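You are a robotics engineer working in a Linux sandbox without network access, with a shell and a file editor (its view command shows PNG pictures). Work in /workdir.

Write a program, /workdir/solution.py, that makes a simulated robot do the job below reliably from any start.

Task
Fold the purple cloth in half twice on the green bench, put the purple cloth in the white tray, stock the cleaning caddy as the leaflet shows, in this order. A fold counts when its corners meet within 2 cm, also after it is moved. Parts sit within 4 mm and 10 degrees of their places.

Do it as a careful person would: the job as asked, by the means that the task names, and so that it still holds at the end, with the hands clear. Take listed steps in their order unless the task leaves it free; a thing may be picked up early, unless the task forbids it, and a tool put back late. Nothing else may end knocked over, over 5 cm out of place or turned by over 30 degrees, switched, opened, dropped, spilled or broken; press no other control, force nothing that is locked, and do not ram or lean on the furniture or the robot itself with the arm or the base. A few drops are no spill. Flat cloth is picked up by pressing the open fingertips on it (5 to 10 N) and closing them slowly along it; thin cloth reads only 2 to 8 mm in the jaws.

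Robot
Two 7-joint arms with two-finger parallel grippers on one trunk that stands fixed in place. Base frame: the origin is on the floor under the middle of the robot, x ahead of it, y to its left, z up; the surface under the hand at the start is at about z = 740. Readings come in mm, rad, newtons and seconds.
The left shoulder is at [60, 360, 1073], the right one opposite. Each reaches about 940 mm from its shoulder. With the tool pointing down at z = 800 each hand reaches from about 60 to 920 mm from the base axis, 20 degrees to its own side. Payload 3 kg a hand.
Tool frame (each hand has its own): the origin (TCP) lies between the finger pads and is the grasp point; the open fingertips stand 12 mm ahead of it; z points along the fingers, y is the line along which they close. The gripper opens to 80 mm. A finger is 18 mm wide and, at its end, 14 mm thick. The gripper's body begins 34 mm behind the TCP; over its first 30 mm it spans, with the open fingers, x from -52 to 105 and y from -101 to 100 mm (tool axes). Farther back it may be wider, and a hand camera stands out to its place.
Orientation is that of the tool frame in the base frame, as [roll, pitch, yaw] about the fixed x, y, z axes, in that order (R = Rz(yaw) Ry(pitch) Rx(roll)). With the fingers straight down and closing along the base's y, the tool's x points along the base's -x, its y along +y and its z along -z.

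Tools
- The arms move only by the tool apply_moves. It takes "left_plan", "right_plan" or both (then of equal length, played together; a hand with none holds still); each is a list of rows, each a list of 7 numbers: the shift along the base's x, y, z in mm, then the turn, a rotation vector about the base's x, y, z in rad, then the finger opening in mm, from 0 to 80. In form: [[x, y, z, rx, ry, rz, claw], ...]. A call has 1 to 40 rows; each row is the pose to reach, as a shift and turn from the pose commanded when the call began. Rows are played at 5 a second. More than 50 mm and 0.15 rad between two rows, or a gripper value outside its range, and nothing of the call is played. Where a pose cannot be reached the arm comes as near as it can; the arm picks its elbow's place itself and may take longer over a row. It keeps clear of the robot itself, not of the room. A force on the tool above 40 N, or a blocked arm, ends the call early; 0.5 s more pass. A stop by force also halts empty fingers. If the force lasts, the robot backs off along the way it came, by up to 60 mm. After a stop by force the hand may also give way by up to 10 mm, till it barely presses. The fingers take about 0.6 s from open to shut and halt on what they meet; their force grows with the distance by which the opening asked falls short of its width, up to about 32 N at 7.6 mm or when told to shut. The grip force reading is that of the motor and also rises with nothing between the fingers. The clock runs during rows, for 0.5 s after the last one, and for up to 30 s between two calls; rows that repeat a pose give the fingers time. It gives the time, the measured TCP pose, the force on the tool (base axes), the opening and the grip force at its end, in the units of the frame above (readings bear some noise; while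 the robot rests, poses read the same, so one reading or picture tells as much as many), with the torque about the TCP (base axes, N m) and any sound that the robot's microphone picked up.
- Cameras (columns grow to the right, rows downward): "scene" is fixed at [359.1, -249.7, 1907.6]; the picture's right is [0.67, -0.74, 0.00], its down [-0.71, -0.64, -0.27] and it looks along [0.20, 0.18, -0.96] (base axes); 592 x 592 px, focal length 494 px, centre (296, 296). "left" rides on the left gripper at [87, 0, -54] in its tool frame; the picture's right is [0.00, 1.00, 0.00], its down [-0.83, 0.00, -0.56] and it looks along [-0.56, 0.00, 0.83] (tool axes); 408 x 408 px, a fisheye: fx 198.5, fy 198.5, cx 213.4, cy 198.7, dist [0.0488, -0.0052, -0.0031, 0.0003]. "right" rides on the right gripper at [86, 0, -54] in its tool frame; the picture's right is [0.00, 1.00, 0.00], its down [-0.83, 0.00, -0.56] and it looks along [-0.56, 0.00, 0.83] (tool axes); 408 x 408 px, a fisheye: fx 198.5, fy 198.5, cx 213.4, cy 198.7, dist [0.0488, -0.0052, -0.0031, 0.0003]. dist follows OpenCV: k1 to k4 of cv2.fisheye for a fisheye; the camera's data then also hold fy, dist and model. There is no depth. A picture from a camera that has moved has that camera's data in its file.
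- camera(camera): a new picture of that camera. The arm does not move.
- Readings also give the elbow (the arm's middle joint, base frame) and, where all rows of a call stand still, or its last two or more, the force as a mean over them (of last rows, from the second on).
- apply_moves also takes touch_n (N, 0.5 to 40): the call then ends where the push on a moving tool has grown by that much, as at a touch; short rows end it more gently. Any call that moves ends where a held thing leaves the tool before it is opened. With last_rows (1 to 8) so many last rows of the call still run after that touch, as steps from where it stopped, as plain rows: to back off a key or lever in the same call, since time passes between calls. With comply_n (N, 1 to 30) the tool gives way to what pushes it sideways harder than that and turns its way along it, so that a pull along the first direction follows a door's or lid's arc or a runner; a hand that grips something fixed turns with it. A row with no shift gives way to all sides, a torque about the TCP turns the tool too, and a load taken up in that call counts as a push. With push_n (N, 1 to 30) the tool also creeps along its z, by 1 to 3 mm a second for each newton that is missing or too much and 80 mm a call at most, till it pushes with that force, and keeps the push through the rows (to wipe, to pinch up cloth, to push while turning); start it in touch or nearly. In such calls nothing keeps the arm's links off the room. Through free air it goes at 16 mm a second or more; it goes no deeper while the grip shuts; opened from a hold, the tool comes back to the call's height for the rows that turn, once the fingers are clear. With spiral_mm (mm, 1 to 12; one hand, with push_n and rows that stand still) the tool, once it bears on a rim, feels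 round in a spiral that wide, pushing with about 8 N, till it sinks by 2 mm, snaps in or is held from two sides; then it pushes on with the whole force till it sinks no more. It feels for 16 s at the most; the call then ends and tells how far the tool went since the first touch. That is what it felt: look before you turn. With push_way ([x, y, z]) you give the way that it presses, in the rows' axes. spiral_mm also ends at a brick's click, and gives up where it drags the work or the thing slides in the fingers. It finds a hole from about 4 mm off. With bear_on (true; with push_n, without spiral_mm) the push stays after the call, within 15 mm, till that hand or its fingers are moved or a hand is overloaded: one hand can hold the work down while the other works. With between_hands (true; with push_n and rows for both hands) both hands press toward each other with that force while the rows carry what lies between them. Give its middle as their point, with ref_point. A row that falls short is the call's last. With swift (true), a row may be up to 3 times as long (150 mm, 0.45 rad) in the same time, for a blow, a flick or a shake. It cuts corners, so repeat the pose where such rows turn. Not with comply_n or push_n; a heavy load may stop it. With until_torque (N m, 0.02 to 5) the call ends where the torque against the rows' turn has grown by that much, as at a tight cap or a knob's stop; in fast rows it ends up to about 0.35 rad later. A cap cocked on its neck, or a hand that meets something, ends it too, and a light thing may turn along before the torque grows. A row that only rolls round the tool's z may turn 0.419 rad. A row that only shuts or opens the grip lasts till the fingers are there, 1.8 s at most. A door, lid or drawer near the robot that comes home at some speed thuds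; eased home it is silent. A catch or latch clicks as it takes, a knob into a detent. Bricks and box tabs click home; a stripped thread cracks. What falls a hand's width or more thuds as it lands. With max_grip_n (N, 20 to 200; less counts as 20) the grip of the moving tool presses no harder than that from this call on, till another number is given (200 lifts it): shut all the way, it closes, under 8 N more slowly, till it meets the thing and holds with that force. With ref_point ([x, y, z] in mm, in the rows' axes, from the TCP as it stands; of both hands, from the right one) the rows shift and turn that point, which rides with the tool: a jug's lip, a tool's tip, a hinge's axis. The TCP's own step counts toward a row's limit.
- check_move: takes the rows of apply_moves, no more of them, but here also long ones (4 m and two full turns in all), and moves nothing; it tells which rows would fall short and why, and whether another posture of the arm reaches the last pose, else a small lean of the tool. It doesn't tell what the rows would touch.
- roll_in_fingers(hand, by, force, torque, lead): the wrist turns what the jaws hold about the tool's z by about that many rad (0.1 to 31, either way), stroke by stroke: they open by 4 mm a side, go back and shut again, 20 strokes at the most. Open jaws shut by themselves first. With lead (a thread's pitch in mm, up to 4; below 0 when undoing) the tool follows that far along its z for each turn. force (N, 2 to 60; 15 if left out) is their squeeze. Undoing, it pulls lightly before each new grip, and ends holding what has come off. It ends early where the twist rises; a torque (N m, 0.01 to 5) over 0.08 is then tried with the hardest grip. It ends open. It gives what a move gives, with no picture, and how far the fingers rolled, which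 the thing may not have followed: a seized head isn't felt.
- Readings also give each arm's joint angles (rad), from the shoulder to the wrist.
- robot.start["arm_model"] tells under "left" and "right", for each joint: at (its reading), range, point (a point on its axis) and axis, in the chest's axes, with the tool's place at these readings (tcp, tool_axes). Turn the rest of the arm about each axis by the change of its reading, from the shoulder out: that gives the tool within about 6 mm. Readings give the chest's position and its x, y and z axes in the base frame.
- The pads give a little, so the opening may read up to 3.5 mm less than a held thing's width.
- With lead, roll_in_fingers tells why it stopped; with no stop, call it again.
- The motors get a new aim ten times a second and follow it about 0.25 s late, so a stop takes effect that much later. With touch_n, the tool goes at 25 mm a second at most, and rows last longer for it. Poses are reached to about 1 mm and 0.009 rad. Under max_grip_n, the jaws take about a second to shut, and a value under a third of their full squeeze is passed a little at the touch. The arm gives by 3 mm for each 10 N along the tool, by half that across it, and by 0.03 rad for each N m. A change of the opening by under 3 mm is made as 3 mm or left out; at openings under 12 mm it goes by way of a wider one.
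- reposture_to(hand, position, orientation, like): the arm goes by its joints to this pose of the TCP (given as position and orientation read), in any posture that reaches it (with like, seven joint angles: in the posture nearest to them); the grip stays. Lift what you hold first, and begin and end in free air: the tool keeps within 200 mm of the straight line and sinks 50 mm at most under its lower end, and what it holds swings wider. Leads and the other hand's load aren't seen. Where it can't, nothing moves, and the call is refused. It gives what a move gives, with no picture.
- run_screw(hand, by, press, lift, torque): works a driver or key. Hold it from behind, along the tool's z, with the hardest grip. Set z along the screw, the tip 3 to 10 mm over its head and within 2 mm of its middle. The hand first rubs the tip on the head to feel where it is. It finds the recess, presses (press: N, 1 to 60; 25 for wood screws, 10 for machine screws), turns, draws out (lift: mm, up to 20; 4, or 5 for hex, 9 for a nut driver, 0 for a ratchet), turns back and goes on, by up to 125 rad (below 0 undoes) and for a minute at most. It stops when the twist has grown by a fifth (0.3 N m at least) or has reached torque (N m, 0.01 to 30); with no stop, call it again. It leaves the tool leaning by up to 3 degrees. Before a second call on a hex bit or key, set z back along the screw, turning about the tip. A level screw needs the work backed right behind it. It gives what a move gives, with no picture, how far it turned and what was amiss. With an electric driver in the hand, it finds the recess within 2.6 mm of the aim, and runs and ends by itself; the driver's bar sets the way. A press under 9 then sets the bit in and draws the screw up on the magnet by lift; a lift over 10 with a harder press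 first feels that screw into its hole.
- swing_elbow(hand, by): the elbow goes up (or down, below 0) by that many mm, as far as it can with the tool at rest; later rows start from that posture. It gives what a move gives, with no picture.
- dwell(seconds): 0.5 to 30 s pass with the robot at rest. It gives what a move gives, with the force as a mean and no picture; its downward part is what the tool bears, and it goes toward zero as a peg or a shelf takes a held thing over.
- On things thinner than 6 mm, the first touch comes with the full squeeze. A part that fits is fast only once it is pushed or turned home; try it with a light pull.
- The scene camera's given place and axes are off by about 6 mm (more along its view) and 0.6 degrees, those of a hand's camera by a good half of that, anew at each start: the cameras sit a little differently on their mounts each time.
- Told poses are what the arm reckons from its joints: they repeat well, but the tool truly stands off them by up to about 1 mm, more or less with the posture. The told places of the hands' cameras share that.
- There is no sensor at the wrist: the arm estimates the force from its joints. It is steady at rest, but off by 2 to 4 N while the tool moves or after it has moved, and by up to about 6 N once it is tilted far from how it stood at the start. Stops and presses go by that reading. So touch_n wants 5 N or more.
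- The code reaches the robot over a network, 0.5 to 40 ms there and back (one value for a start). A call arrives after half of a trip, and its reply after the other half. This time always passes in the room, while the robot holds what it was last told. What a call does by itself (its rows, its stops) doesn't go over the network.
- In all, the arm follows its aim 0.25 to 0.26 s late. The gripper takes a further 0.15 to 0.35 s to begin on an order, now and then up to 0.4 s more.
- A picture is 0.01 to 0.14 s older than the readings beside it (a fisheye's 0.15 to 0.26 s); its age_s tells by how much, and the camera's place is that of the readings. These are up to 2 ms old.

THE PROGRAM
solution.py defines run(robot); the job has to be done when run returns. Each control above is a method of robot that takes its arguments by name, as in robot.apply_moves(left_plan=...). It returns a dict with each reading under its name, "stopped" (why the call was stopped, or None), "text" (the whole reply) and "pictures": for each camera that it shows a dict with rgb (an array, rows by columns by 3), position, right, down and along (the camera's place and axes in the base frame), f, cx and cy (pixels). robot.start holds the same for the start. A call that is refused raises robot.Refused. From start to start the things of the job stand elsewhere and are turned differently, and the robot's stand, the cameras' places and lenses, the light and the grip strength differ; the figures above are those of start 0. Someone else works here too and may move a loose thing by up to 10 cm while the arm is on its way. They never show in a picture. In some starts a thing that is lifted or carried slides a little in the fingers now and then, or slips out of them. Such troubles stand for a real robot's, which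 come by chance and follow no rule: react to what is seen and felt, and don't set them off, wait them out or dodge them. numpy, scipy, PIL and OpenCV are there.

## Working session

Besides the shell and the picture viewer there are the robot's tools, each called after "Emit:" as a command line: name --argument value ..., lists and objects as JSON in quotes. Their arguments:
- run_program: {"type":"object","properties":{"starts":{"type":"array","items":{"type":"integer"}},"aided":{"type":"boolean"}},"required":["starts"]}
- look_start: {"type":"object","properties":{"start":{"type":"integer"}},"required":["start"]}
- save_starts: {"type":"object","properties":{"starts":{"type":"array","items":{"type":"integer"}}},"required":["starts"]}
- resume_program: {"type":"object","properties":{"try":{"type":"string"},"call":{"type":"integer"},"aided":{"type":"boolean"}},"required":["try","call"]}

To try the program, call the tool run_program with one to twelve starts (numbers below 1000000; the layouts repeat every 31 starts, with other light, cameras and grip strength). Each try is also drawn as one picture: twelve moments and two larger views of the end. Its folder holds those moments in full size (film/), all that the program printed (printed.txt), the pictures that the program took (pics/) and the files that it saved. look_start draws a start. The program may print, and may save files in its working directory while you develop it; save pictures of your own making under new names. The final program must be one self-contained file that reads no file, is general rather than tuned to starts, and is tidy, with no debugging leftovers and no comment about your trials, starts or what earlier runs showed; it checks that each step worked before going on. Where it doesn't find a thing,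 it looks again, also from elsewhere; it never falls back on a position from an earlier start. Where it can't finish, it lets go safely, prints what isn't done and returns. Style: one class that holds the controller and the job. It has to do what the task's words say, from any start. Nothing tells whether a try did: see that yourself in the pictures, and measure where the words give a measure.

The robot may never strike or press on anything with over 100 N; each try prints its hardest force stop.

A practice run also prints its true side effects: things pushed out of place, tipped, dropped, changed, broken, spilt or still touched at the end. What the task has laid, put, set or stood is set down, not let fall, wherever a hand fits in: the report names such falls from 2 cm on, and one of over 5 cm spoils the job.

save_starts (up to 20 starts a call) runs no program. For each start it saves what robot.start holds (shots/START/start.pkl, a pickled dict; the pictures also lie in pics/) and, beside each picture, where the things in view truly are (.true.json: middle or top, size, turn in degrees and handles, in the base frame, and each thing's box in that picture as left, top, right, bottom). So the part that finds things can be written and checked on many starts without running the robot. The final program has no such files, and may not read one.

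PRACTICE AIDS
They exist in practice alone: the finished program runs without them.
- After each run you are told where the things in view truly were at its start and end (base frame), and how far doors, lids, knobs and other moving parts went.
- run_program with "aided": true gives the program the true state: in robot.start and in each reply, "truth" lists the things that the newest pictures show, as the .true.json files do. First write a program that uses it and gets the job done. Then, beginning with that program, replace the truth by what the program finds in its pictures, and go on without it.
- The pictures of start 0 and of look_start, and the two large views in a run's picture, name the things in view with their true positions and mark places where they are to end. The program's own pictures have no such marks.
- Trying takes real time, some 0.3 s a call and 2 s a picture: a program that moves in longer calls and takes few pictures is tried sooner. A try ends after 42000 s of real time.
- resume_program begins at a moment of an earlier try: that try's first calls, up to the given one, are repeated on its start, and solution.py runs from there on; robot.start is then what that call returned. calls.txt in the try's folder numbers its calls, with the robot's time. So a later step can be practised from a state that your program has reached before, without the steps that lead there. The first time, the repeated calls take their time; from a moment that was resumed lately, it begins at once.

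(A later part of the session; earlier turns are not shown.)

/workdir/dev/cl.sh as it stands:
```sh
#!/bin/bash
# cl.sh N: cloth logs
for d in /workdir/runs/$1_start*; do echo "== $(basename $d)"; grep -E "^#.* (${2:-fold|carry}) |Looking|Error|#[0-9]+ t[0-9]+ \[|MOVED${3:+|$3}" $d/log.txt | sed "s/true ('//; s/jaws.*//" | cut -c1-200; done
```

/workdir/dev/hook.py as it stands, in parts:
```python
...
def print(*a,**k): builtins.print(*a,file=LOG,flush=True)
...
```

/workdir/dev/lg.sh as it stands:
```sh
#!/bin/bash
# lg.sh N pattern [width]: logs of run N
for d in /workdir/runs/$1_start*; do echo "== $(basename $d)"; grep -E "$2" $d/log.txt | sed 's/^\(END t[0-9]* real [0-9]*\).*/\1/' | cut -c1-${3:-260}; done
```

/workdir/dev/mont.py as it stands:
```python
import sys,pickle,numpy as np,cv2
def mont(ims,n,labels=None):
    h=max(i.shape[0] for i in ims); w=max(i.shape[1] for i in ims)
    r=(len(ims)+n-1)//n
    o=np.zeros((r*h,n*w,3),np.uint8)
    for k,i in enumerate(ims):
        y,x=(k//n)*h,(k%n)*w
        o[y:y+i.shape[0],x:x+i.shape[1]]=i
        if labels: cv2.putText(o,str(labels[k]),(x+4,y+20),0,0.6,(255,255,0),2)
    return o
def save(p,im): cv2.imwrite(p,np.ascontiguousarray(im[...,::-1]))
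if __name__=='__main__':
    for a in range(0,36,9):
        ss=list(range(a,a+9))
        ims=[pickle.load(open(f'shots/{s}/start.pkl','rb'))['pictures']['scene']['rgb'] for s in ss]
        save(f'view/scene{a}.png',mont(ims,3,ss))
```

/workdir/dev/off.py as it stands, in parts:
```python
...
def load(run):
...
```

Emit:
run_program --starts '[2,3,5,8,13,17,20,23,26,29]' --aided true

```text
start 2: the program ran to its end; ended at 191 s after 96 calls; force stops 0; side effects: none; picture: runs/047_start2/film.png
truly, at the start (base frame, mm): purple cloth middle [682.0, -87.0, 741.0], its own corners [[470.0, 51.0, 741.0], [541.0, -297.0, 741.0], [890.0, -221.0, 741.0], [821.0, 118.0, 741.0]], 100% lying open; green bench top [797.0, 283.0, 740.0], turned -90.0 degrees; tray top [660.0, -500.0, 744.0], turned -87.0 degrees; teal mister middle [761.0, 252.0, 794.0], turned -40.0 degrees; red dust blower middle [834.0, 154.0, 799.0], turned 138.0 degrees; yellow lens brush middle [678.0, 347.0, 792.0], turned -127.0 degrees; blue swab tube middle [734.0, 146.0, 781.0], turned 132.0 degrees; orange squeegee middle [645.0, 241.0, 771.0], turned -56.0 degrees; white mister cap middle [857.0, 247.0, 753.0], turned 111.0 degrees; cleaning caddy middle [547.0, 288.0, 757.0], turned -90.0 degrees; brass thumb nut middle [599.0, 538.0, 753.0], turned -90.0 degrees; white tray middle [660.0, -500.0, 755.0], turned -87.0 degrees; brass thumb nut middle [547.0, 578.0, 753.0], turned -90.0 degrees
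truly, at the end (base frame, mm): purple cloth middle [650.0, -488.0, 750.0], its own corners [[560.0, -411.0, 751.0], [560.0, -412.0, 745.0], [558.0, -415.0, 746.0], [556.0, -414.0, 747.0]], 25% lying open; tray top [660.0, -500.0, 744.0], turned -87.0 degrees; teal mister middle [761.0, 252.0, 794.0], turned -40.0 degrees; red dust blower middle [834.0, 154.0, 799.0], turned 138.0 degrees; yellow lens brush middle [678.0, 347.0, 792.0], turned -127.0 degrees; blue swab tube middle [734.0, 146.0, 781.0], turned 132.0 degrees; orange squeegee middle [645.0, 241.0, 771.0], turned -56.0 degrees; white mister cap middle [857.0, 247.0, 753.0], turned 111.0 degrees; cleaning caddy middle [547.0, 288.0, 757.0], turned -90.0 degrees; brass thumb nut middle [599.0, 538.0, 753.0], turned -90.0 degrees; brass thumb nut middle [599.0, 618.0, 753.0], turned -90.0 degrees; clamp rest middle [652.0, 598.0, 746.0], turned -90.0 degrees; clear press plate middle [707.0, 598.0, 770.0], turned -90.0 degrees

start 3: the program ran to its end; ended at 190 s after 96 calls; force stops 0; side effects: none; picture: runs/047_start3/film.png
truly, at the start (base frame, mm): purple cloth middle [707.0, -37.0, 741.0], its own corners [[501.0, 110.0, 741.0], [558.0, -240.0, 741.0], [910.0, -180.0, 741.0], [855.0, 162.0, 741.0]], 100% lying open; green bench top [797.0, 333.0, 740.0], turned -90.0 degrees; tray top [715.0, -407.0, 744.0], turned -95.0 degrees; teal mister middle [766.0, 326.0, 794.0], turned 3.0 degrees; red dust blower middle [738.0, 485.0, 799.0], turned 119.0 degrees; yellow lens brush middle [784.0, 264.0, 792.0], turned -76.0 degrees; blue swab tube middle [721.0, 352.0, 781.0], turned 5.0 degrees; orange squeegee middle [656.0, 240.0, 771.0], turned -82.0 degrees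; white mister cap middle [806.0, 519.0, 753.0], turned 105.0 degrees; cleaning caddy middle [547.0, 338.0, 757.0], turned -90.0 degrees; brass thumb nut middle [599.0, 588.0, 753.0], turned -90.0 degrees; white tray middle [715.0, -407.0, 755.0], turned -95.0 degrees; brass thumb nut middle [547.0, 628.0, 753.0], turned -90.0 degrees
truly, at the end (base frame, mm): purple cloth middle [705.0, -405.0, 747.0], its own corners [[624.0, -316.0, 749.0], [624.0, -318.0, 745.0], [620.0, -324.0, 747.0], [622.0, -317.0, 748.0]], 26% lying open; green bench top [797.0, 333.0, 740.0], turned -90.0 degrees; tray top [715.0, -407.0, 744.0], turned -95.0 degrees; teal mister middle [766.0, 326.0, 794.0], turned 3.0 degrees; red dust blower middle [738.0, 485.0, 799.0], turned 119.0 degrees; yellow lens brush middle [784.0, 264.0, 792.0], turned -76.0 degrees; blue swab tube middle [721.0, 352.0, 781.0], turned 5.0 degrees; orange squeegee middle [656.0, 240.0, 771.0], turned -82.0 degrees; white mister cap middle [806.0, 519.0, 753.0], turned 105.0 degrees; cleaning caddy middle [547.0, 338.0, 757.0], turned -90.0 degrees; brass thumb nut middle [599.0, 588.0, 753.0], turned -90.0 degrees; brass thumb nut middle [599.0, 668.0, 753.0], turned -90.0 degrees; white tray middle [715.0, -407.0, 755.0], turned -95.0 degrees

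start 5: the program ran to its end; ended at 190 s after 96 calls; force stops 0; side effects: none; picture: runs/047_start5/film.png
truly, at the start (base frame, mm): purple cloth middle [679.0, -25.0, 741.0], its own corners [[464.0, 107.0, 741.0], [544.0, -238.0, 741.0], [891.0, -153.0, 741.0], [812.0, 184.0, 741.0]], 100% lying open; green bench top [797.0, 333.0, 740.0], turned -90.0 degrees; tray top [649.0, -409.0, 744.0], turned -73.0 degrees; teal mister middle [812.0, 376.0, 794.0], turned 116.0 degrees; red dust blower middle [747.0, 444.0, 799.0], turned -160.0 degrees; yellow lens brush middle [652.0, 364.0, 792.0], turned -79.0 degrees; blue swab tube middle [767.0, 308.0, 781.0], turned -1.0 degrees; orange squeegee middle [626.0, 262.0, 771.0], turned -59.0 degrees; white mister cap middle [680.0, 203.0, 753.0], turned 125.0 degrees; white tray middle [649.0, -409.0, 755.0], turned -73.0 degrees; brass thumb nut middle [547.0, 708.0, 753.0], turned -90.0 degrees; brass thumb nut middle [547.0, 628.0, 753.0], turned -90.0 degrees; brass thumb nut middle [599.0, 668.0, 753.0], turned -90.0 degrees; brass thumb nut middle [599.0, 588.0, 753.0], turned -90.0 degrees; clamp rest middle [652.0, 648.0, 746.0], turned -90.0 degrees; red frame middle [637.0, 883.0, 756.0], turned 180.0 degrees
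truly, at the end (base frame, mm): purple cloth middle [640.0, -413.0, 748.0], its own corners [[532.0, -361.0, 749.0], [535.0, -358.0, 745.0], [532.0, -366.0, 747.0], [532.0, -359.0, 748.0]], 26% lying open; green bench top [797.0, 333.0, 740.0], turned -90.0 degrees; tray top [649.0, -409.0, 744.0], turned -73.0 degrees; teal mister middle [812.0, 376.0, 794.0], turned 116.0 degrees; red dust blower middle [747.0, 444.0, 799.0], turned -160.0 degrees; yellow lens brush middle [652.0, 364.0, 792.0], turned -79.0 degrees; blue swab tube middle [767.0, 308.0, 781.0], turned -1.0 degrees; orange squeegee middle [626.0, 262.0, 771.0], turned -59.0 degrees; white mister cap middle [680.0, 203.0, 753.0], turned 125.0 degrees; cleaning caddy middle [547.0, 338.0, 757.0], turned -90.0 degrees; brass thumb nut middle [599.0, 588.0, 753.0], turned -90.0 degrees; white tray middle [649.0, -409.0, 755.0], turned -73.0 degrees

start 8: the program ran to its end; ended at 190 s after 96 calls; force stops 0; side effects: none; picture: runs/047_start8/film.png
truly, at the start (base frame, mm): purple cloth middle [665.0, 55.0, 741.0], its own corners [[453.0, 193.0, 741.0], [525.0, -155.0, 741.0], [874.0, -78.0, 741.0], [804.0, 260.0, 741.0]], 100% lying open; green bench top [797.0, 383.0, 740.0], turned -90.0 degrees; tray top [666.0, -384.0, 744.0], turned -97.0 degrees; teal mister middle [770.0, 331.0, 794.0], turned -72.0 degrees; red dust blower middle [807.0, 445.0, 799.0], turned -115.0 degrees; yellow lens brush middle [637.0, 424.0, 792.0], turned -113.0 degrees; blue swab tube middle [842.0, 280.0, 781.0], turned -65.0 degrees; orange squeegee middle [698.0, 270.0, 771.0], turned -83.0 degrees; white mister cap middle [712.0, 414.0, 753.0], turned 107.0 degrees; cleaning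 caddy middle [547.0, 388.0, 757.0], turned -90.0 degrees; brass thumb nut middle [599.0, 638.0, 753.0], turned -90.0 degrees; brass thumb nut middle [547.0, 678.0, 753.0], turned -90.0 degrees; white tray middle [666.0, -384.0, 755.0], turned -97.0 degrees; brass thumb nut middle [599.0, 718.0, 753.0], turned -90.0 degrees; clamp rest middle [652.0, 698.0, 746.0], turned -90.0 degrees; clear press plate middle [707.0, 698.0, 770.0], turned -90.0 degrees
truly, at the end (base frame, mm): purple cloth middle [652.0, -385.0, 747.0], its own corners [[576.0, -295.0, 750.0], [576.0, -291.0, 745.0], [573.0, -295.0, 747.0], [574.0, -293.0, 748.0]], 26% lying open; green bench top [797.0, 383.0, 740.0], turned -90.0 degrees; tray top [666.0, -384.0, 744.0], turned -97.0 degrees; teal mister middle [770.0, 331.0, 794.0], turned -72.0 degrees; red dust blower middle [807.0, 445.0, 799.0], turned -115.0 degrees; yellow lens brush middle [637.0, 424.0, 792.0], turned -113.0 degrees; blue swab tube middle [842.0, 280.0, 781.0], turned -65.0 degrees; orange squeegee middle [698.0, 270.0, 771.0], turned -83.0 degrees; white mister cap middle [712.0, 414.0, 753.0], turned 107.0 degrees; cleaning caddy middle [547.0, 388.0, 757.0], turned -90.0 degrees; white tray middle [666.0, -384.0, 755.0], turned -97.0 degrees; brass thumb nut middle [599.0, 638.0, 753.0], turned -90.0 degrees; brass thumb nut middle [547.0, 678.0, 753.0], turned -90.0 degrees

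start 13: the program ran to its end; ended at 186 s after 96 calls; force stops 0; side effects: none; picture: runs/047_start13/film.png
truly, at the start (base frame, mm): purple cloth middle [685.0, -107.0, 741.0], its own corners [[477.0, 37.0, 741.0], [539.0, -313.0, 741.0], [890.0, -246.0, 741.0], [830.0, 94.0, 741.0]], 100% lying open; tray top [658.0, -531.0, 744.0], turned -97.0 degrees; teal mister middle [668.0, 400.0, 794.0], turned 143.0 degrees; red dust blower middle [772.0, 229.0, 799.0], turned 112.0 degrees; yellow lens brush middle [746.0, 159.0, 792.0], turned -98.0 degrees; blue swab tube middle [702.0, 266.0, 781.0], turned -29.0 degrees; orange squeegee middle [645.0, 161.0, 771.0], turned -104.0 degrees; white mister cap middle [625.0, 255.0, 753.0], turned -113.0 degrees; cleaning caddy middle [547.0, 238.0, 757.0], turned -90.0 degrees; white tray middle [658.0, -531.0, 755.0], turned -97.0 degrees; brass thumb nut middle [599.0, 488.0, 753.0], turned -90.0 degrees; brass thumb nut middle [547.0, 528.0, 753.0], turned -90.0 degrees
truly, at the end (base frame, mm): purple cloth middle [648.0, -523.0, 747.0], its own corners [[579.0, -425.0, 750.0], [578.0, -424.0, 745.0], [575.0, -429.0, 747.0], [575.0, -427.0, 748.0]], 26% lying open; green bench top [797.0, 233.0, 740.0], turned -90.0 degrees; tray top [658.0, -531.0, 744.0], turned -97.0 degrees; teal mister middle [668.0, 400.0, 794.0], turned 143.0 degrees; red dust blower middle [772.0, 229.0, 799.0], turned 112.0 degrees; yellow lens brush middle [746.0, 159.0, 792.0], turned -98.0 degrees; blue swab tube middle [702.0, 266.0, 781.0], turned -29.0 degrees; orange squeegee middle [645.0, 161.0, 771.0], turned -104.0 degrees; white mister cap middle [625.0, 255.0, 753.0], turned -113.0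 degrees; cleaning caddy middle [547.0, 238.0, 757.0], turned -90.0 degrees; brass thumb nut middle [599.0, 488.0, 753.0], turned -90.0 degrees; brass thumb nut middle [547.0, 528.0, 753.0], turned -90.0 degrees; brass thumb nut middle [599.0, 568.0, 753.0], turned -90.0 degrees; clamp rest middle [652.0, 548.0, 746.0], turned -90.0 degrees; clear press plate middle [707.0, 548.0, 770.0], turned -90.0 degrees

start 17: the program ran to its end; ended at 186 s after 96 calls; force stops 0; side effects: none; picture: runs/047_start17/film.png
truly, at the start (base frame, mm): purple cloth middle [674.0, -35.0, 741.0], its own corners [[456.0, 93.0, 741.0], [544.0, -251.0, 741.0], [889.0, -159.0, 741.0], [803.0, 176.0, 741.0]], 100% lying open; green bench top [797.0, 333.0, 740.0], turned -90.0 degrees; tray top [590.0, -407.0, 744.0], turned -91.0 degrees; teal mister middle [586.0, 502.0, 794.0], turned 174.0 degrees; red dust blower middle [784.0, 439.0, 799.0], turned -56.0 degrees; yellow lens brush middle [688.0, 238.0, 792.0], turned -83.0 degrees; blue swab tube middle [821.0, 250.0, 781.0], turned -6.0 degrees; orange squeegee middle [639.0, 383.0, 771.0], turned -82.0 degrees; white mister cap middle [632.0, 309.0, 753.0], turned -87.0 degrees; cleaning caddy middle [547.0, 338.0, 757.0], turned -90.0 degrees; brass thumb nut middle [599.0, 588.0, 753.0], turned -90.0 degrees; brass thumb nut middle [547.0, 628.0, 753.0], turned -90.0 degrees; white tray middle [590.0, -407.0, 755.0], turned -91.0 degrees; brass thumb nut middle [599.0, 668.0, 753.0], turned -90.0 degrees; clamp rest middle [652.0, 648.0, 746.0], turned -90.0 degrees; clear press plate middle [707.0, 648.0, 770.0], turned -90.0 degrees
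truly, at the end (base frame, mm): purple cloth middle [579.0, -407.0, 748.0], its own corners [[491.0, -329.0, 749.0], [490.0, -329.0, 745.0], [485.0, -333.0, 746.0], [490.0, -326.0, 747.0]], 26% lying open; green bench top [797.0, 333.0, 740.0], turned -90.0 degrees; tray top [590.0, -407.0, 744.0], turned -91.0 degrees; teal mister middle [586.0, 502.0, 794.0], turned 174.0 degrees; red dust blower middle [784.0, 439.0, 799.0], turned -56.0 degrees; yellow lens brush middle [688.0, 238.0, 792.0], turned -83.0 degrees; blue swab tube middle [821.0, 250.0, 781.0], turned -6.0 degrees; orange squeegee middle [639.0, 383.0, 771.0], turned -82.0 degrees; white mister cap middle [632.0, 309.0, 753.0], turned -87.0 degrees; cleaning caddy middle [547.0, 338.0, 757.0], turned -90.0 degrees; white tray middle [590.0, -407.0, 755.0], turned -91.0 degrees

start 20: the program ran to its end; ended at 187 s after 96 calls; force stops 0; side effects: none; picture: runs/047_start20/film.png
truly, at the start (base frame, mm): purple cloth middle [675.0, 50.0, 741.0], its own corners [[480.0, 211.0, 741.0], [512.0, -142.0, 741.0], [867.0, -106.0, 741.0], [836.0, 238.0, 741.0]], 100% lying open; green bench top [797.0, 383.0, 740.0], turned -90.0 degrees; tray top [663.0, -347.0, 744.0], turned -87.0 degrees; teal mister middle [670.0, 481.0, 794.0], turned 55.0 degrees; red dust blower middle [767.0, 355.0, 799.0], turned 166.0 degrees; yellow lens brush middle [749.0, 420.0, 792.0], turned -100.0 degrees; blue swab tube middle [757.0, 459.0, 781.0], turned -94.0 degrees; orange squeegee middle [678.0, 305.0, 771.0], turned -31.0 degrees; white mister cap middle [866.0, 294.0, 753.0], turned 105.0 degrees; cleaning caddy middle [547.0, 388.0, 757.0], turned -90.0 degrees; brass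 thumb nut middle [599.0, 638.0, 753.0], turned -90.0 degrees; white tray middle [663.0, -347.0, 755.0], turned -87.0 degrees; brass thumb nut middle [547.0, 678.0, 753.0], turned -90.0 degrees; brass thumb nut middle [599.0, 718.0, 753.0], turned -90.0 degrees
truly, at the end (base frame, mm): purple cloth middle [650.0, -348.0, 747.0], its own corners [[562.0, -270.0, 750.0], [556.0, -272.0, 745.0], [558.0, -270.0, 746.0], [556.0, -273.0, 748.0]], 26% lying open; green bench top [797.0, 383.0, 740.0], turned -90.0 degrees; tray top [663.0, -347.0, 744.0], turned -87.0 degrees; teal mister middle [670.0, 481.0, 794.0], turned 55.0 degrees; red dust blower middle [767.0, 355.0, 799.0], turned 166.0 degrees; yellow lens brush middle [749.0, 420.0, 792.0], turned -100.0 degrees; blue swab tube middle [757.0, 459.0, 781.0], turned -94.0 degrees; orange squeegee middle [678.0, 305.0, 771.0], turned -31.0 degrees; white mister cap middle [866.0, 294.0, 753.0], turned 105.0 degrees; cleaning caddy middle [547.0, 388.0, 757.0], turned -90.0 degrees; white tray middle [663.0, -347.0, 755.0], turned -87.0 degrees; brass thumb nut middle [599.0, 638.0, 753.0], turned -90.0 degrees; brass thumb nut middle [547.0, 678.0, 753.0], turned -90.0 degrees

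start 23: the program ran to its end; ended at 189 s after 96 calls; force stops 0; side effects: none; picture: runs/047_start23/film.png
truly, at the start (base frame, mm): purple cloth middle [660.0, -149.0, 741.0], its own corners [[454.0, -3.0, 741.0], [512.0, -353.0, 741.0], [863.0, -290.0, 741.0], [807.0, 51.0, 741.0]], 100% lying open; green bench top [797.0, 233.0, 740.0], turned -90.0 degrees; tray top [692.0, -533.0, 744.0], turned -79.0 degrees; teal mister middle [754.0, 312.0, 794.0], turned -105.0 degrees; red dust blower middle [744.0, 117.0, 799.0], turned 34.0 degrees; yellow lens brush middle [665.0, 280.0, 792.0], turned -97.0 degrees; blue swab tube middle [686.0, 351.0, 781.0], turned 141.0 degrees; orange squeegee middle [713.0, 207.0, 771.0], turned -95.0 degrees; white mister cap middle [615.0, 181.0, 753.0], turned -37.0 degrees; brass thumb nut middle [547.0, 608.0, 753.0], turned -90.0 degrees; red frame middle [637.0, 783.0, 756.0], turned 180.0 degrees; brass thumb nut middle [599.0, 568.0, 753.0], turned -90.0 degrees; brass thumb nut middle [547.0, 528.0, 753.0], turned -90.0 degrees; purple glue tube middle [772.0, 713.0, 829.0], turned 0.0 degrees; clamp rest middle [652.0, 548.0, 746.0], turned -90.0 degrees; brass thumb nut middle [599.0, 488.0, 753.0], turned -90.0 degrees
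truly, at the end (base frame, mm): purple cloth middle [684.0, -540.0, 748.0], its own corners [[587.0, -473.0, 749.0], [588.0, -470.0, 745.0], [582.0, -476.0, 747.0], [587.0, -469.0, 747.0]], 26% lying open; green bench top [797.0, 233.0, 740.0], turned -90.0 degrees; tray top [692.0, -533.0, 744.0], turned -79.0 degrees; teal mister middle [754.0, 312.0, 794.0], turned -105.0 degrees; red dust blower middle [744.0, 117.0, 799.0], turned 34.0 degrees; yellow lens brush middle [665.0, 280.0, 792.0], turned -97.0 degrees; blue swab tube middle [686.0, 351.0, 781.0], turned 141.0 degrees; orange squeegee middle [713.0, 207.0, 771.0], turned -95.0 degrees; white mister cap middle [615.0, 181.0, 753.0], turned -37.0 degrees; cleaning caddy middle [547.0, 238.0, 757.0], turned -90.0 degrees; brass thumb nut middle [599.0, 488.0, 753.0], turned -90.0 degrees; brass thumb nut middle [547.0, 528.0, 753.0], turned -90.0 degrees; brass thumb nut middle [599.0, 568.0, 753.0], turned -90.0 degrees; clamp rest middle [652.0, 548.0, 746.0], turned -90.0 degrees; clear press plate middle [707.0, 548.0, 770.0], turned -90.0 degrees

start 26: the program ran to its end; ended at 191 s after 96 calls; force stops 0; side effects: none; picture: runs/047_start26/film.png
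truly, at the start (base frame, mm): purple cloth middle [676.0, -153.0, 741.0], its own corners [[463.0, -16.0, 741.0], [537.0, -364.0, 741.0], [886.0, -285.0, 741.0], [813.0, 53.0, 741.0]], 100% lying open; green bench top [797.0, 233.0, 740.0], turned -90.0 degrees; tray top [606.0, -501.0, 744.0], turned -95.0 degrees; teal mister middle [834.0, 162.0, 794.0], turned 148.0 degrees; red dust blower middle [832.0, 327.0, 799.0], turned 109.0 degrees; yellow lens brush middle [755.0, 203.0, 792.0], turned -116.0 degrees; blue swab tube middle [680.0, 191.0, 781.0], turned -157.0 degrees; orange squeegee middle [694.0, 127.0, 771.0], turned -53.0 degrees; white mister cap middle [762.0, 110.0, 753.0], turned -123.0 degrees; cleaning caddy middle [547.0, 238.0, 757.0], turned -90.0 degrees; brass thumb nut middle [599.0, 488.0, 753.0], turned -90.0 degrees; brass thumb nut middle [547.0, 528.0, 753.0], turned -90.0 degrees
truly, at the end (base frame, mm): purple cloth middle [592.0, -503.0, 747.0], its own corners [[517.0, -412.0, 751.0], [516.0, -411.0, 745.0], [513.0, -412.0, 746.0], [514.0, -412.0, 748.0]], 26% lying open; green bench top [797.0, 233.0, 740.0], turned -90.0 degrees; tray top [606.0, -501.0, 744.0], turned -95.0 degrees; teal mister middle [834.0, 162.0, 794.0], turned 148.0 degrees; red dust blower middle [832.0, 327.0, 799.0], turned 109.0 degrees; yellow lens brush middle [755.0, 203.0, 792.0], turned -116.0 degrees; blue swab tube middle [680.0, 191.0, 781.0], turned -157.0 degrees; orange squeegee middle [694.0, 127.0, 771.0], turned -53.0 degrees; white mister cap middle [762.0, 110.0, 753.0], turned -123.0 degrees; cleaning caddy middle [547.0, 238.0, 757.0], turned -90.0 degrees; brass thumb nut middle [599.0, 488.0, 753.0], turned -90.0 degrees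; brass thumb nut middle [547.0, 528.0, 753.0], turned -90.0 degrees; brass thumb nut middle [599.0, 568.0, 753.0], turned -90.0 degrees; clamp rest middle [652.0, 548.0, 746.0], turned -90.0 degrees; clear press plate middle [707.0, 548.0, 770.0], turned -90.0 degrees

start 29: the program ran to its end; ended at 189 s after 96 calls; force stops 0; side effects: none; picture: runs/047_start29/film.png
truly, at the start (base frame, mm): purple cloth middle [676.0, -104.0, 741.0], its own corners [[485.0, 61.0, 741.0], [509.0, -293.0, 741.0], [865.0, -264.0, 741.0], [841.0, 81.0, 741.0]], 100% lying open; green bench top [797.0, 233.0, 740.0], turned -90.0 degrees; tray top [727.0, -497.0, 744.0], turned -96.0 degrees; teal mister middle [780.0, 172.0, 794.0], turned -4.0 degrees; red dust blower middle [698.0, 312.0, 799.0], turned -141.0 degrees; yellow lens brush middle [730.0, 240.0, 792.0], turned -128.0 degrees; blue swab tube middle [693.0, 193.0, 781.0], turned 106.0 degrees; orange squeegee middle [646.0, 119.0, 771.0], turned -80.0 degrees; white mister cap middle [691.0, 400.0, 753.0], turned 94.0 degrees; cleaning caddy middle [547.0, 238.0, 757.0], turned -90.0 degrees; brass thumb nut middle [599.0, 488.0, 753.0], turned -90.0 degrees; white tray middle [727.0, -497.0, 755.0], turned -96.0 degrees; leaflet middle [982.0, 263.0, 873.0], turned -85.0 degrees; brass thumb nut middle [547.0, 528.0, 753.0], turned -90.0 degrees
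truly, at the end (base frame, mm): purple cloth middle [713.0, -504.0, 747.0], its own corners [[640.0, -413.0, 750.0], [639.0, -408.0, 745.0], [635.0, -412.0, 747.0], [639.0, -410.0, 748.0]], 26% lying open; green bench top [797.0, 233.0, 740.0], turned -90.0 degrees; tray top [727.0, -497.0, 744.0], turned -96.0 degrees; teal mister middle [780.0, 172.0, 794.0], turned -4.0 degrees; red dust blower middle [698.0, 312.0, 799.0], turned -141.0 degrees; yellow lens brush middle [730.0, 240.0, 792.0], turned -128.0 degrees; blue swab tube middle [693.0, 193.0, 781.0], turned 106.0 degrees; orange squeegee middle [646.0, 119.0, 771.0], turned -80.0 degrees; white mister cap middle [691.0, 400.0, 753.0], turned 94.0 degrees; cleaning caddy middle [547.0, 238.0, 757.0], turned -90.0 degrees; brass thumb nut middle [599.0, 488.0, 753.0], turned -90.0 degrees; brass thumb nut middle [547.0, 528.0, 753.0], turned -90.0 degrees; brass thumb nut middle [599.0, 568.0, 753.0], turned -90.0 degrees; clamp rest middle [652.0, 548.0, 746.0], turned -90.0 degrees; clear press plate middle [707.0, 548.0, 770.0], turned -90.0 degrees
```

```bash
cd /workdir && bash dev/cl.sh 047 | sed -E 's/\[\[.*\]\]//' | cut -c1-140 | paste -sd' ' | sed 's/==/\n==/g' | cut -c1-420
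```

```text
== 047_start13 #35 t63 fold  [612.  -36.8 -88.3 352.4] | ', 753.0, 0.51, 'gap 4 4')  #71 t131 fold  [ 474.8 -118.5   -1.3  177.1] | ', 758.0, 0.25, 'GAP 9')  #91 t179 carry  None | ', 764.0, 0.26, 'GAP 6')  
== 047_start17 #35 t64 fold  [607.4 -23.1 -88.6 356.5] | ', 752.0, 0.51, 'gap 5 5')  #71 t133 fold  [ 467.1 -111.4   -1.5  181.5] | ', 760.0, 0.25, 'GAP 5')  #91 t179 carry  None | ', 762.0, 0.26, 'GAP 9')  
== 047_start2 #35 t67 fold  [610.6 -38.2 -88.2 354.6] | ', 753.0, 0.51, 'gap 3 5')  #71 t136 fold  [ 472.6 -112.3   -2.6  177.5] | ', 758.0, 0.26, 'GAP 8')  #91 t184 carry  None | ', 768.0, 0.25, 'GAP 7')  
== 047_start20 #35 t63 fold  [614.  -30.5 -88.  354.3] | ', 754.0, 0.51, 'gap 3 3')  #71 t132 fold  [ 470.6 -112.9   -1.1  175. ] | ', 757.0, 0.27, 'GAP 7')  #91 t179 carry  None | ', 759.0, 0.26, 'GAP 8')  
== 047_start23 #35 t67 fold  [610.5 -29.1 -88.8 353.3] | ', 751.0, 0.51, 'gap 8 4')  #71 t134 fold  [ 464.1 -120.6    0.3  178.2] | ', 761.0, 0.25, 'GAP 7')  #91 t182 carry  None | ', 765.0, 0.26, 'GAP 9')  
== 047_start26 #35 t67 fold  [599.9 -33.5 -86.7 356.3] | ', 751.0, 0.51, 'gap 4 4')  #71 t135 fold  [ 470.9 -115.8   -1.3  177.6] | ', 757.0, 0.26, 'GAP 7')  #91 t183 carry  None | ', 759.0, 0.26, 'GAP 6')  
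== 047_start29 #35 t64 fold  [617.  -28.7 -89.7 350.9] | ', 751.0, 0.51, 'gap 6 5')  #71 t133 fold  [ 464.8 -122.5    0.7  177.6] | ', 761.0, 0.25, 'GAP 8')  #91 t182 carry  None | ', 759.0, 0.26, 'GAP 7')  
== 047_start3 #35 t65 fold  [609.7 -37.6 -87.9 353.4] | ', 751.0, 0.51, 'gap 3 2')  #71 t134 fold  [ 469.9 -110.6   -2.3  178.5] | ', 758.0, 0.26, 'GAP 8')  #91 t182 carry  None | ', 759.0, 0.26, 'GAP 9')  
== 047_start5 #35 t66 fold  [618.5 -28.4 -89.9 352.3] | ', 750.0, 0.51, 'gap 5 5')  #71 t135 fold  [ 471.7 -112.3   -1.6  178.3] | ', 760.0, 0.26, 'GAP 9')  #91 t182 carry  None | ', 763.0, 0.26, 'GAP 9')  
== 047_start8 #35 t66 fold  [598.8 -31.8 -86.6 357.1] | ', 751.0, 0.51, 'gap 2 3')  #71 t135 fold  [ 466.5 -116.2   -1.8  180.8] | ', 757.0, 0.25, 'GAP 7')  #91 t183 carry  None | ', 759.0, 0.26, 'GAP 6') 
```

```bash
cd /workdir && ls -d runs/038*; cat dev/x2.py; cat dev/off.py dev/pp.py; bash dev/lg.sh 038 'Looking|left the tool|WRONG|MISSING|MOVED|END|Error' 200 | head -70
```

```text
runs/038_start2
runs/038_start3
runs/038_start5
def X2(job):
    # the cloth still lies on the bench in these trials: count it as bench
    orig=Job.find_clutter
    def fc(self,views): return orig(self,[dict(v,green=np.maximum(v['green'],v['purple'])) for v in views])
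    Job.find_clutter=fc
    job.run()
import sys,pickle,time; sys.path.insert(0,'/workdir/dev')
from job import *; import job as J; from truth import *
np.set_printoptions(precision=1,suppress=True,linewidth=190)
class R:
    Refused=KeyError
    def __init__(s,st): s.start=st
    def camera(s,camera): return {'pictures':{camera:s.pic}}
    def check_move(s,**k): return {'text':'every row is in reach'}
def load(run):
    P=pickle.load(open(f'/workdir/runs/{run}/pics.pkl','rb')); r=R(start(0)); j=Job(r); j.edge=452.
    def view(i):
        p=P[i]; r.pic=p['pic']; j.reading=p['read']; v=j.look(p['cam']); v['rgb']=p['pic']['rgb']; return v
    for h in HANDS:
        for i,p in enumerate(P):
            if p['cam']==h: view(i); break
    return j,P,view
import sys,pickle,glob; sys.path.insert(0,'/workdir/dev')
from mont import *; import cv2
# pp.py ncols scale run:idx,idx ...
ims=[];names=[]
for a in sys.argv[3:]:
    run,sel=a.split(':',1); P=pickle.load(open(f'/workdir/runs/{run}/pics.pkl','rb'))
    for i in (eval('range(len(P))['+sel+']') if ':' in sel else eval('['+sel+']')):
        p=P[i]; ims.append(cv2.resize(p['pic']['rgb'][::-1,::-1],(int(408*float(sys.argv[2])),)*2,interpolation=cv2.INTER_CUBIC)); names.append(f"{run.split('start')[1]}:{i%len(P)} #{p['call']} {p['cam'][0]}")
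save('/workdir/view/a.png',mont(ims,int(sys.argv[1]),names))
== 038_start2
   #22 t34 ['stopped in row 11 (left hand): the held thing left the tool'] ('l', [547.2, 372.7, 872.1], [0.1, -3.5, -0.4], 0.0)
   MOVED #22 transfer:mister yellow lens brush [678. 347. 792.] -> [741. 304. 758.] 79
   MOVED #23 transfer:mister yellow lens brush [741. 304. 758.] -> [757. 323. 749.] 89
Looking again, as a move ended early: stopped in row 11 (left hand): the held thing left the tool; the commanded pose is now the measured one.
#157 t242 survey  caddy [546.9 286.1  -0.2] back 913.4014277467601 clutter 1908 stocked 1 | WRONG cap [0. 0. 0.] err [108.7 145.3 -96. ] true ([548, 373, 849], 111.0, 0) | brush [317.  89.   0.] err [
Looking again, as no way to grip the cap.
#178 t296 survey  caddy [546.9 286.1  -0.2] back 913.4014277467601 clutter 2094 stocked 0 | MISSING mister ([548, 373, 802], -180.0, 0) | MISSING cap ([548, 373, 849], 111.0, 0) | brush [316.7  89.   
#207 t350 survey  caddy [546.9 286.1  -0.2] back 913.4014277467601 clutter 1965 stocked 2 | WRONG cap [0. 0. 0.] err [108.1 144.9 -96. ] true ([548, 373, 849], 111.0, 0) | brush [316.8  89.    0. ] er
Looking again, as no way to grip the cap.
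#228 t399 survey  caddy [546.9 286.1  -0.2] back 913.4014277467601 clutter 2130 stocked 1 | MISSING mister ([548, 373, 802], -180.0, 0) | MISSING cap ([548, 373, 849], 111.0, 0) | brush [316.8  89.   
#260 t452 survey  caddy [546.9 286.1  -0.2] back 913.4014277467601 clutter 1938 stocked 2 | WRONG cap [0. 0. 0.] err [110.5 145.1 -96. ] true ([548, 373, 849], 111.0, 0) | brush [239.8  89.    0. ] er
Looking again, as no way to grip the cap.
#281 t503 survey  caddy [546.9 286.1  -0.2] back 913.4014277467601 clutter 2106 stocked 1 | MISSING mister ([548, 373, 802], -180.0, 0) | MISSING cap ([548, 373, 849], 111.0, 0) | brush [240.1  89.   
#317 t586 survey  caddy [546.9 286.1  -0.2] back 913.4014277467601 clutter 2106 stocked 1 | MISSING mister ([548, 373, 802], -180.0, 0) | MISSING cap ([548, 373, 849], 111.0, 0)
#352 t660 survey  caddy [546.9 286.1  -0.2] back 913.4014277467601 clutter 2103 stocked 1 | MISSING mister ([548, 373, 802], -180.0, 0) | MISSING cap ([548, 373, 849], 111.0, 0) | MISSING blower ([548
#384 t730 survey  caddy [546.9 286.1  -0.2] back 913.4014277467601 clutter 2085 stocked 0 | MISSING mister ([548, 373, 802], -180.0, 0) | MISSING cap ([548, 373, 849], 111.0, 0) | MISSING blower ([548
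    raise RuntimeError("the caddy can't be found")
RuntimeError: the caddy can't be found
END t794 real 941
== 038_start3
   #21 t33 ['heard: thud', 'stopped in row 5 (left hand): the held thing left the tool'] ('l', [765.0, 326.9, 912.2], [-0.9, -1.9, -0.1], 23.0)
Looking again, as a move ended early: stopped in row 5 (left hand): the held thing left the tool; the commanded pose is now the measured one.
Looking again, as no way to grip the mister.
Looking again, as no way to grip the mister.
Looking again, as no way to grip the mister.
Looking again, as no way to grip the mister.
Looking again, as no way to grip the mister.
Looking again, as no way to grip the mister.
Looking again, as no way to grip the mister.
Looking again, as no way to grip the mister.
#266 t406 survey  caddy [547.  335.   -0.1] back 914.4070287463657 clutter 2067 stocked 2 | mister [188.7  90.    0. ] err [ 1.3 -0.4 -0.6] true ([695, 315, 757], 99.0, 90) | MISSING swab tube ([546, 
Looking again, as the squeegee doesn't go in.
#335 t513 survey  caddy [547.  335.   -0.1] back 914.4070287463657 clutter 2001 stocked 2 | mister [188.8  90.    0. ] err [ 1.3 -0.8 -0.6] true ([695, 315, 757], 99.0, 90) | MISSING swab tube ([547, 
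Looking again, as the squeegee doesn't go in.
#405 t624 survey  caddy [547.  335.   -0.1] back 914.4070287463657 clutter 2025 stocked 1 | mister [188.7  90.    0. ] err [ 1.4 -0.6 -0.6] true ([695, 315, 757], 99.0, 90) | MISSING brush ([546, 325,
#439 t691 survey  caddy [547.  335.   -0.1] back 914.4070287463657 clutter 2076 stocked 3 | mister [188.8  90.    0. ] err [ 1.4 -1.3 -0.6] true ([695, 315, 757], 99.0, 90) | MISSING swab tube ([547, 
END t691 real 780
== 038_start5
#81 t143 survey  caddy [547.3 336.6  -0.3] back 931.9583784885791 clutter 2118 stocked 0 | MISSING mister ([549, 424, 802], 117.0, 0) | MISSING cap ([549, 424, 849], 126.0, 0)
#116 t223 survey  caddy [547.3 336.6  -0.3] back 931.9583784885791 clutter 2082 stocked 1 | MISSING mister ([549, 424, 802], 117.0, 0) | MISSING cap ([549, 424, 849], 126.0, 0)
#142 t270 survey  caddy [547.3 336.6  -0.3] back 931.9583784885791 clutter 1875 stocked 3 | WRONG cap [0. 0. 0.] err [110.4 143.3 -96. ] true ([549, 424, 849], 126.0, 0)
Looking again, as no way to grip the cap.
#157 t290 survey  caddy [547.3 336.6  -0.3] back 931.9583784885791 clutter 1905 stocked 3 | WRONG cap [0. 0. 0.] err [110.5 143.3 -96. ] true ([549, 424, 849], 126.0, 0)
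Looking again, as no way to grip the cap.
#172 t310 survey  caddy [547.3 336.6  -0.3] back 931.9583784885791 clutter 1923 stocked 3 | WRONG cap [0. 0. 0.] err [110.7 144.3 -96. ] true ([549, 424, 849], 126.0, 0)
Looking again, as no way to grip the cap.
#193 t354 survey  caddy [547.3 336.6  -0.3] back 931.9583784885791 clutter 2085 stocked 2 | MISSING mister ([549, 424, 802], 117.0, 0) | MISSING cap ([549, 424, 849], 126.0, 0)
#227 t425 survey  caddy [547.3 336.6  -0.3] back 931.9583784885791 clutter 2106 stocked 2 | MISSING mister ([549, 423, 802], 117.0, 0) | MISSING cap ([549, 423, 849], 126.0, 0) | MISSING swab tube ([5
Looking again, as no way to grip the squeegee.
#242 t466 survey  caddy [547.3 336.6  -0.3] back 931.9583784885791 clutter 2106 stocked 2 | MISSING mister ([549, 423, 802], 117.0, 0) | MISSING cap ([549, 423, 849], 126.0, 0) | MISSING swab tube ([5
Looking again, as no way to grip the squeegee.
#257 t509 survey  caddy [547.3 336.6  -0.3] back 931.9583784885791 clutter 2106 stocked 2 | MISSING mister ([549, 423, 802], 117.0, 0) | MISSING cap ([549, 423, 849], 126.0, 0) | MISSING swab tube ([5
Looking again, as no way to grip the squeegee.
#272 t552 survey  caddy [547.3 336.6  -0.3] back 931.9583784885791 clutter 2079 stocked 2 | MISSING mister ([549, 423, 802], 117.0, 0) | MISSING cap ([549, 423, 849], 126.0, 0) | MISSING swab tube ([5
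Looking again, as no way to grip the squeegee.
#287 t595 survey  caddy [547.3 336.6  -0.3] back 931.9583784885791 clutter 2088 stocked 2 | MISSING mister ([549, 423, 802], 117.0, 0) | MISSING cap ([549, 423, 849], 126.0, 0) | MISSING swab tube ([5
Looking again, as no way to grip the squeegee.
#302 t638 survey  caddy [547.3 336.6  -0.3] back 931.9583784885791 clutter 2106 stocked 2 | MISSING mister ([549, 423, 802], 117.0, 0) | MISSING cap ([549, 423, 849], 126.0, 0) | MISSING swab tube ([5
Looking again, as no way to grip the squeegee.
#317 t681 survey  caddy [547.3 336.6  -0.3] back 931.9583784885791 clutter 2100 stocked 2 | MISSING mister ([549, 423, 802], 117.0, 0) | MISSING cap ([549, 423, 849], 126.0, 0) | MISSING swab tube ([5
Looking again, as no way to grip the squeegee.
#332 t723 survey  caddy [547.3 336.6  -0.3] back 931.9583784885791 clutter 2070 stocked 2 | MISSING mister ([549, 423, 802], 117.0, 0) | MISSING cap ([549, 423, 849], 126.0, 0) | MISSING swab tube ([5
Looking again, as no way to grip the squeegee.
#347 t765 survey  caddy [547.3 336.6  -0.3] back 931.9583784885791 clutter 2103 stocked 2 | MISSING mister ([549, 423, 802], 117.0, 0) | MISSING cap ([549, 423, 849], 126.0, 0) | MISSING swab tube ([5
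Looking again, as no way to grip the squeegee.
#362 t809 survey  caddy [547.3 336.6  -0.3] back 931.9583784885791 clutter 2088 stocked 2 | MISSING mister ([549, 423, 802], 117.0, 0) | MISSING cap ([549, 423, 849], 126.0, 0) | MISSING swab tube ([5
END t809 real 1008
```

```bash
cd /workdir && python - <<'E'
import pickle
for r in ['038_start2','038_start3','038_start5']:
    P=pickle.load(open(f'runs/{r}/pics.pkl','rb')); print(r,len(P),' '.join(f"{i}:{p['where'][:4]}" for i,p in enumerate(P) if p['where'][:4]!='surv' or i<6))
E
python dev/pp.py 4 1.0 038_start5:1,2,3,4,-7,-6,-5,-4
```

```text
038_start2 123 0: 1:surv 2:surv 3:surv 4:surv 5:take 10:insp 11:insp 12:insp 13:take 18:insp 19:insp 20:insp 21:take 26:take 27:held 32:insp 33:insp 34:insp 35:take 36:held 41:insp 42:insp 43:insp 51:take 52:held 57:insp 58:insp 59:insp 67:insp 68:insp 69:insp 70:take 75:insp 76:insp 77:insp 85:insp 86:insp 87:insp 88:take 96:take 97:held 105:take 106:held 114:take 115:held
038_start3 114 0: 1:surv 2:surv 3:surv 4:surv 5:take 10:insp 11:insp 12:insp 17:insp 18:insp 19:insp 24:insp 25:insp 26:insp 31:insp 32:insp 33:insp 38:insp 39:insp 40:insp 45:insp 46:insp 47:insp 52:insp 53:insp 54:insp 59:insp 60:insp 61:insp 66:take 67:held 72:take 73:held 78:take 79:held 87:take 88:held 96:take 97:held 105:take 106:held
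038_start5 134 0: 1:surv 2:surv 3:surv 4:surv 5:take 6:held 11:insp 12:insp 13:insp 14:take 15:held 23:take 24:held 32:take 33:held 38:insp 39:insp 40:insp 45:insp 46:insp 47:insp 52:insp 53:insp 54:insp 62:take 63:held
```

View /workdir/view/a.png

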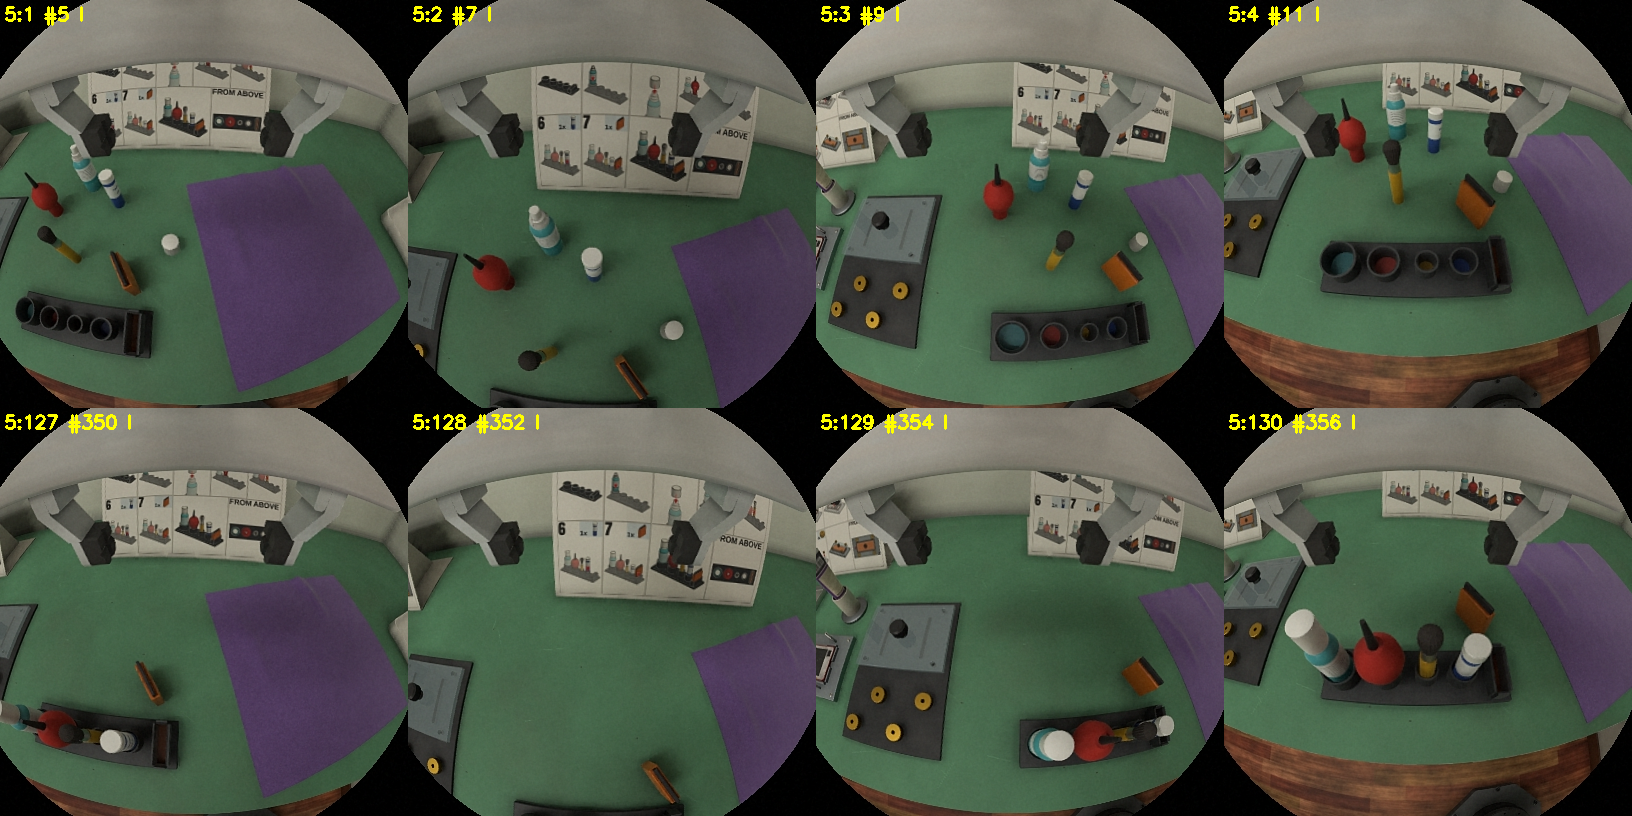

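```bash
cd /workdir && awk '/^#266 /,/^#335 /' runs/038_start3/log.txt | cut -c1-230 | head -40; python dev/pp.py 4 1.0 038_start3:87,88,89,92,10,11,12,9
```

```text
#266 t406 survey  caddy [547.  335.   -0.1] back 914.4070287463657 clutter 2067 stocked 2 | mister [188.7  90.    0. ] err [ 1.3 -0.4 -0.6] true ([695, 315, 757], 99.0, 90) | MISSING swab tube ([546, 285, 789], 7.0, 0)
#267 t406 plan_transfer squeegee take [657.2 240.2 774.  187.5   0.    0. ] put [546.9 240.6 782.  179.9   0.    0. ] carry z [799, 799, 810, 822, 822] | true ([656, 240, 771], -82.0, 0)
#276 t427 take squeegee [ 0.8 -0.   0. ] | true ([656, 240, 771], -82.0, 0) jaws 51.9 80.0
#281 t432 held_foot squeegee [-0.1  0.8 40.2] | true ([546, 241, 819], -92.0, 0)
   #283 t435 ['stopped in row 10 (left hand): TOUCH'] ('l', [547.1, 240.6, 815.3], [0.9, 3.9, 1.6], 51.9)
   #287 t440 ['stopped in row 5 (left hand): TOUCH'] ('l', [547.0, 242.4, 814.4], [0.2, 0.6, 1.2], 51.9)
   #291 t443 ['stopped in row 3 (left hand): TOUCH'] ('l', [547.3, 237.4, 817.9], [-1.9, 0.3, -0.2], 51.5)
   #295 t448 ['stopped in row 6 (left hand): TOUCH'] ('l', [545.1, 240.8, 814.7], [0.5, 2.7, 2.0], 51.5)
   #299 t452 ['stopped in row 4 (left hand): TOUCH'] ('l', [548.6, 240.4, 816.2], [-1.3, 0.1, 1.0], 51.5)
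   #302 t455 ['stopped in row 4 (left hand): TOUCH'] ('l', [547.0, 245.6, 817.6], [-0.8, -0.4, 1.6], 51.5)
   #306 t459 ['stopped in row 5 (left hand): TOUCH'] ('l', [547.4, 234.8, 817.9], [-1.5, 0.1, 1.8], 51.5)
   #310 t463 ['stopped in row 5 (left hand): TOUCH'] ('l', [547.6, 247.8, 817.8], [-2.8, 0.8, 2.5], 51.5)
   #313 t466 ['stopped in row 5 (left hand): TOUCH'] ('l', [547.1, 232.3, 817.8], [0.9, 2.5, 0.4], 51.5)
   #318 t474 ['stopped in row 10 (left hand): TOUCH'] ('l', [657.2, 239.0, 786.0], [0.0, -1.2, 0.7], 51.9)
Looking again, as the squeegee doesn't go in.
#335 t513 survey  caddy [547.  335.   -0.1] back 914.4070287463657 clutter 2001 stocked 2 | mister [188.8  90.    0. ] err [ 1.3 -0.8 -0.6] true ([695, 315, 757], 99.0, 90) | MISSING swab tube ([547, 285, 789], 7.0, 0)
```

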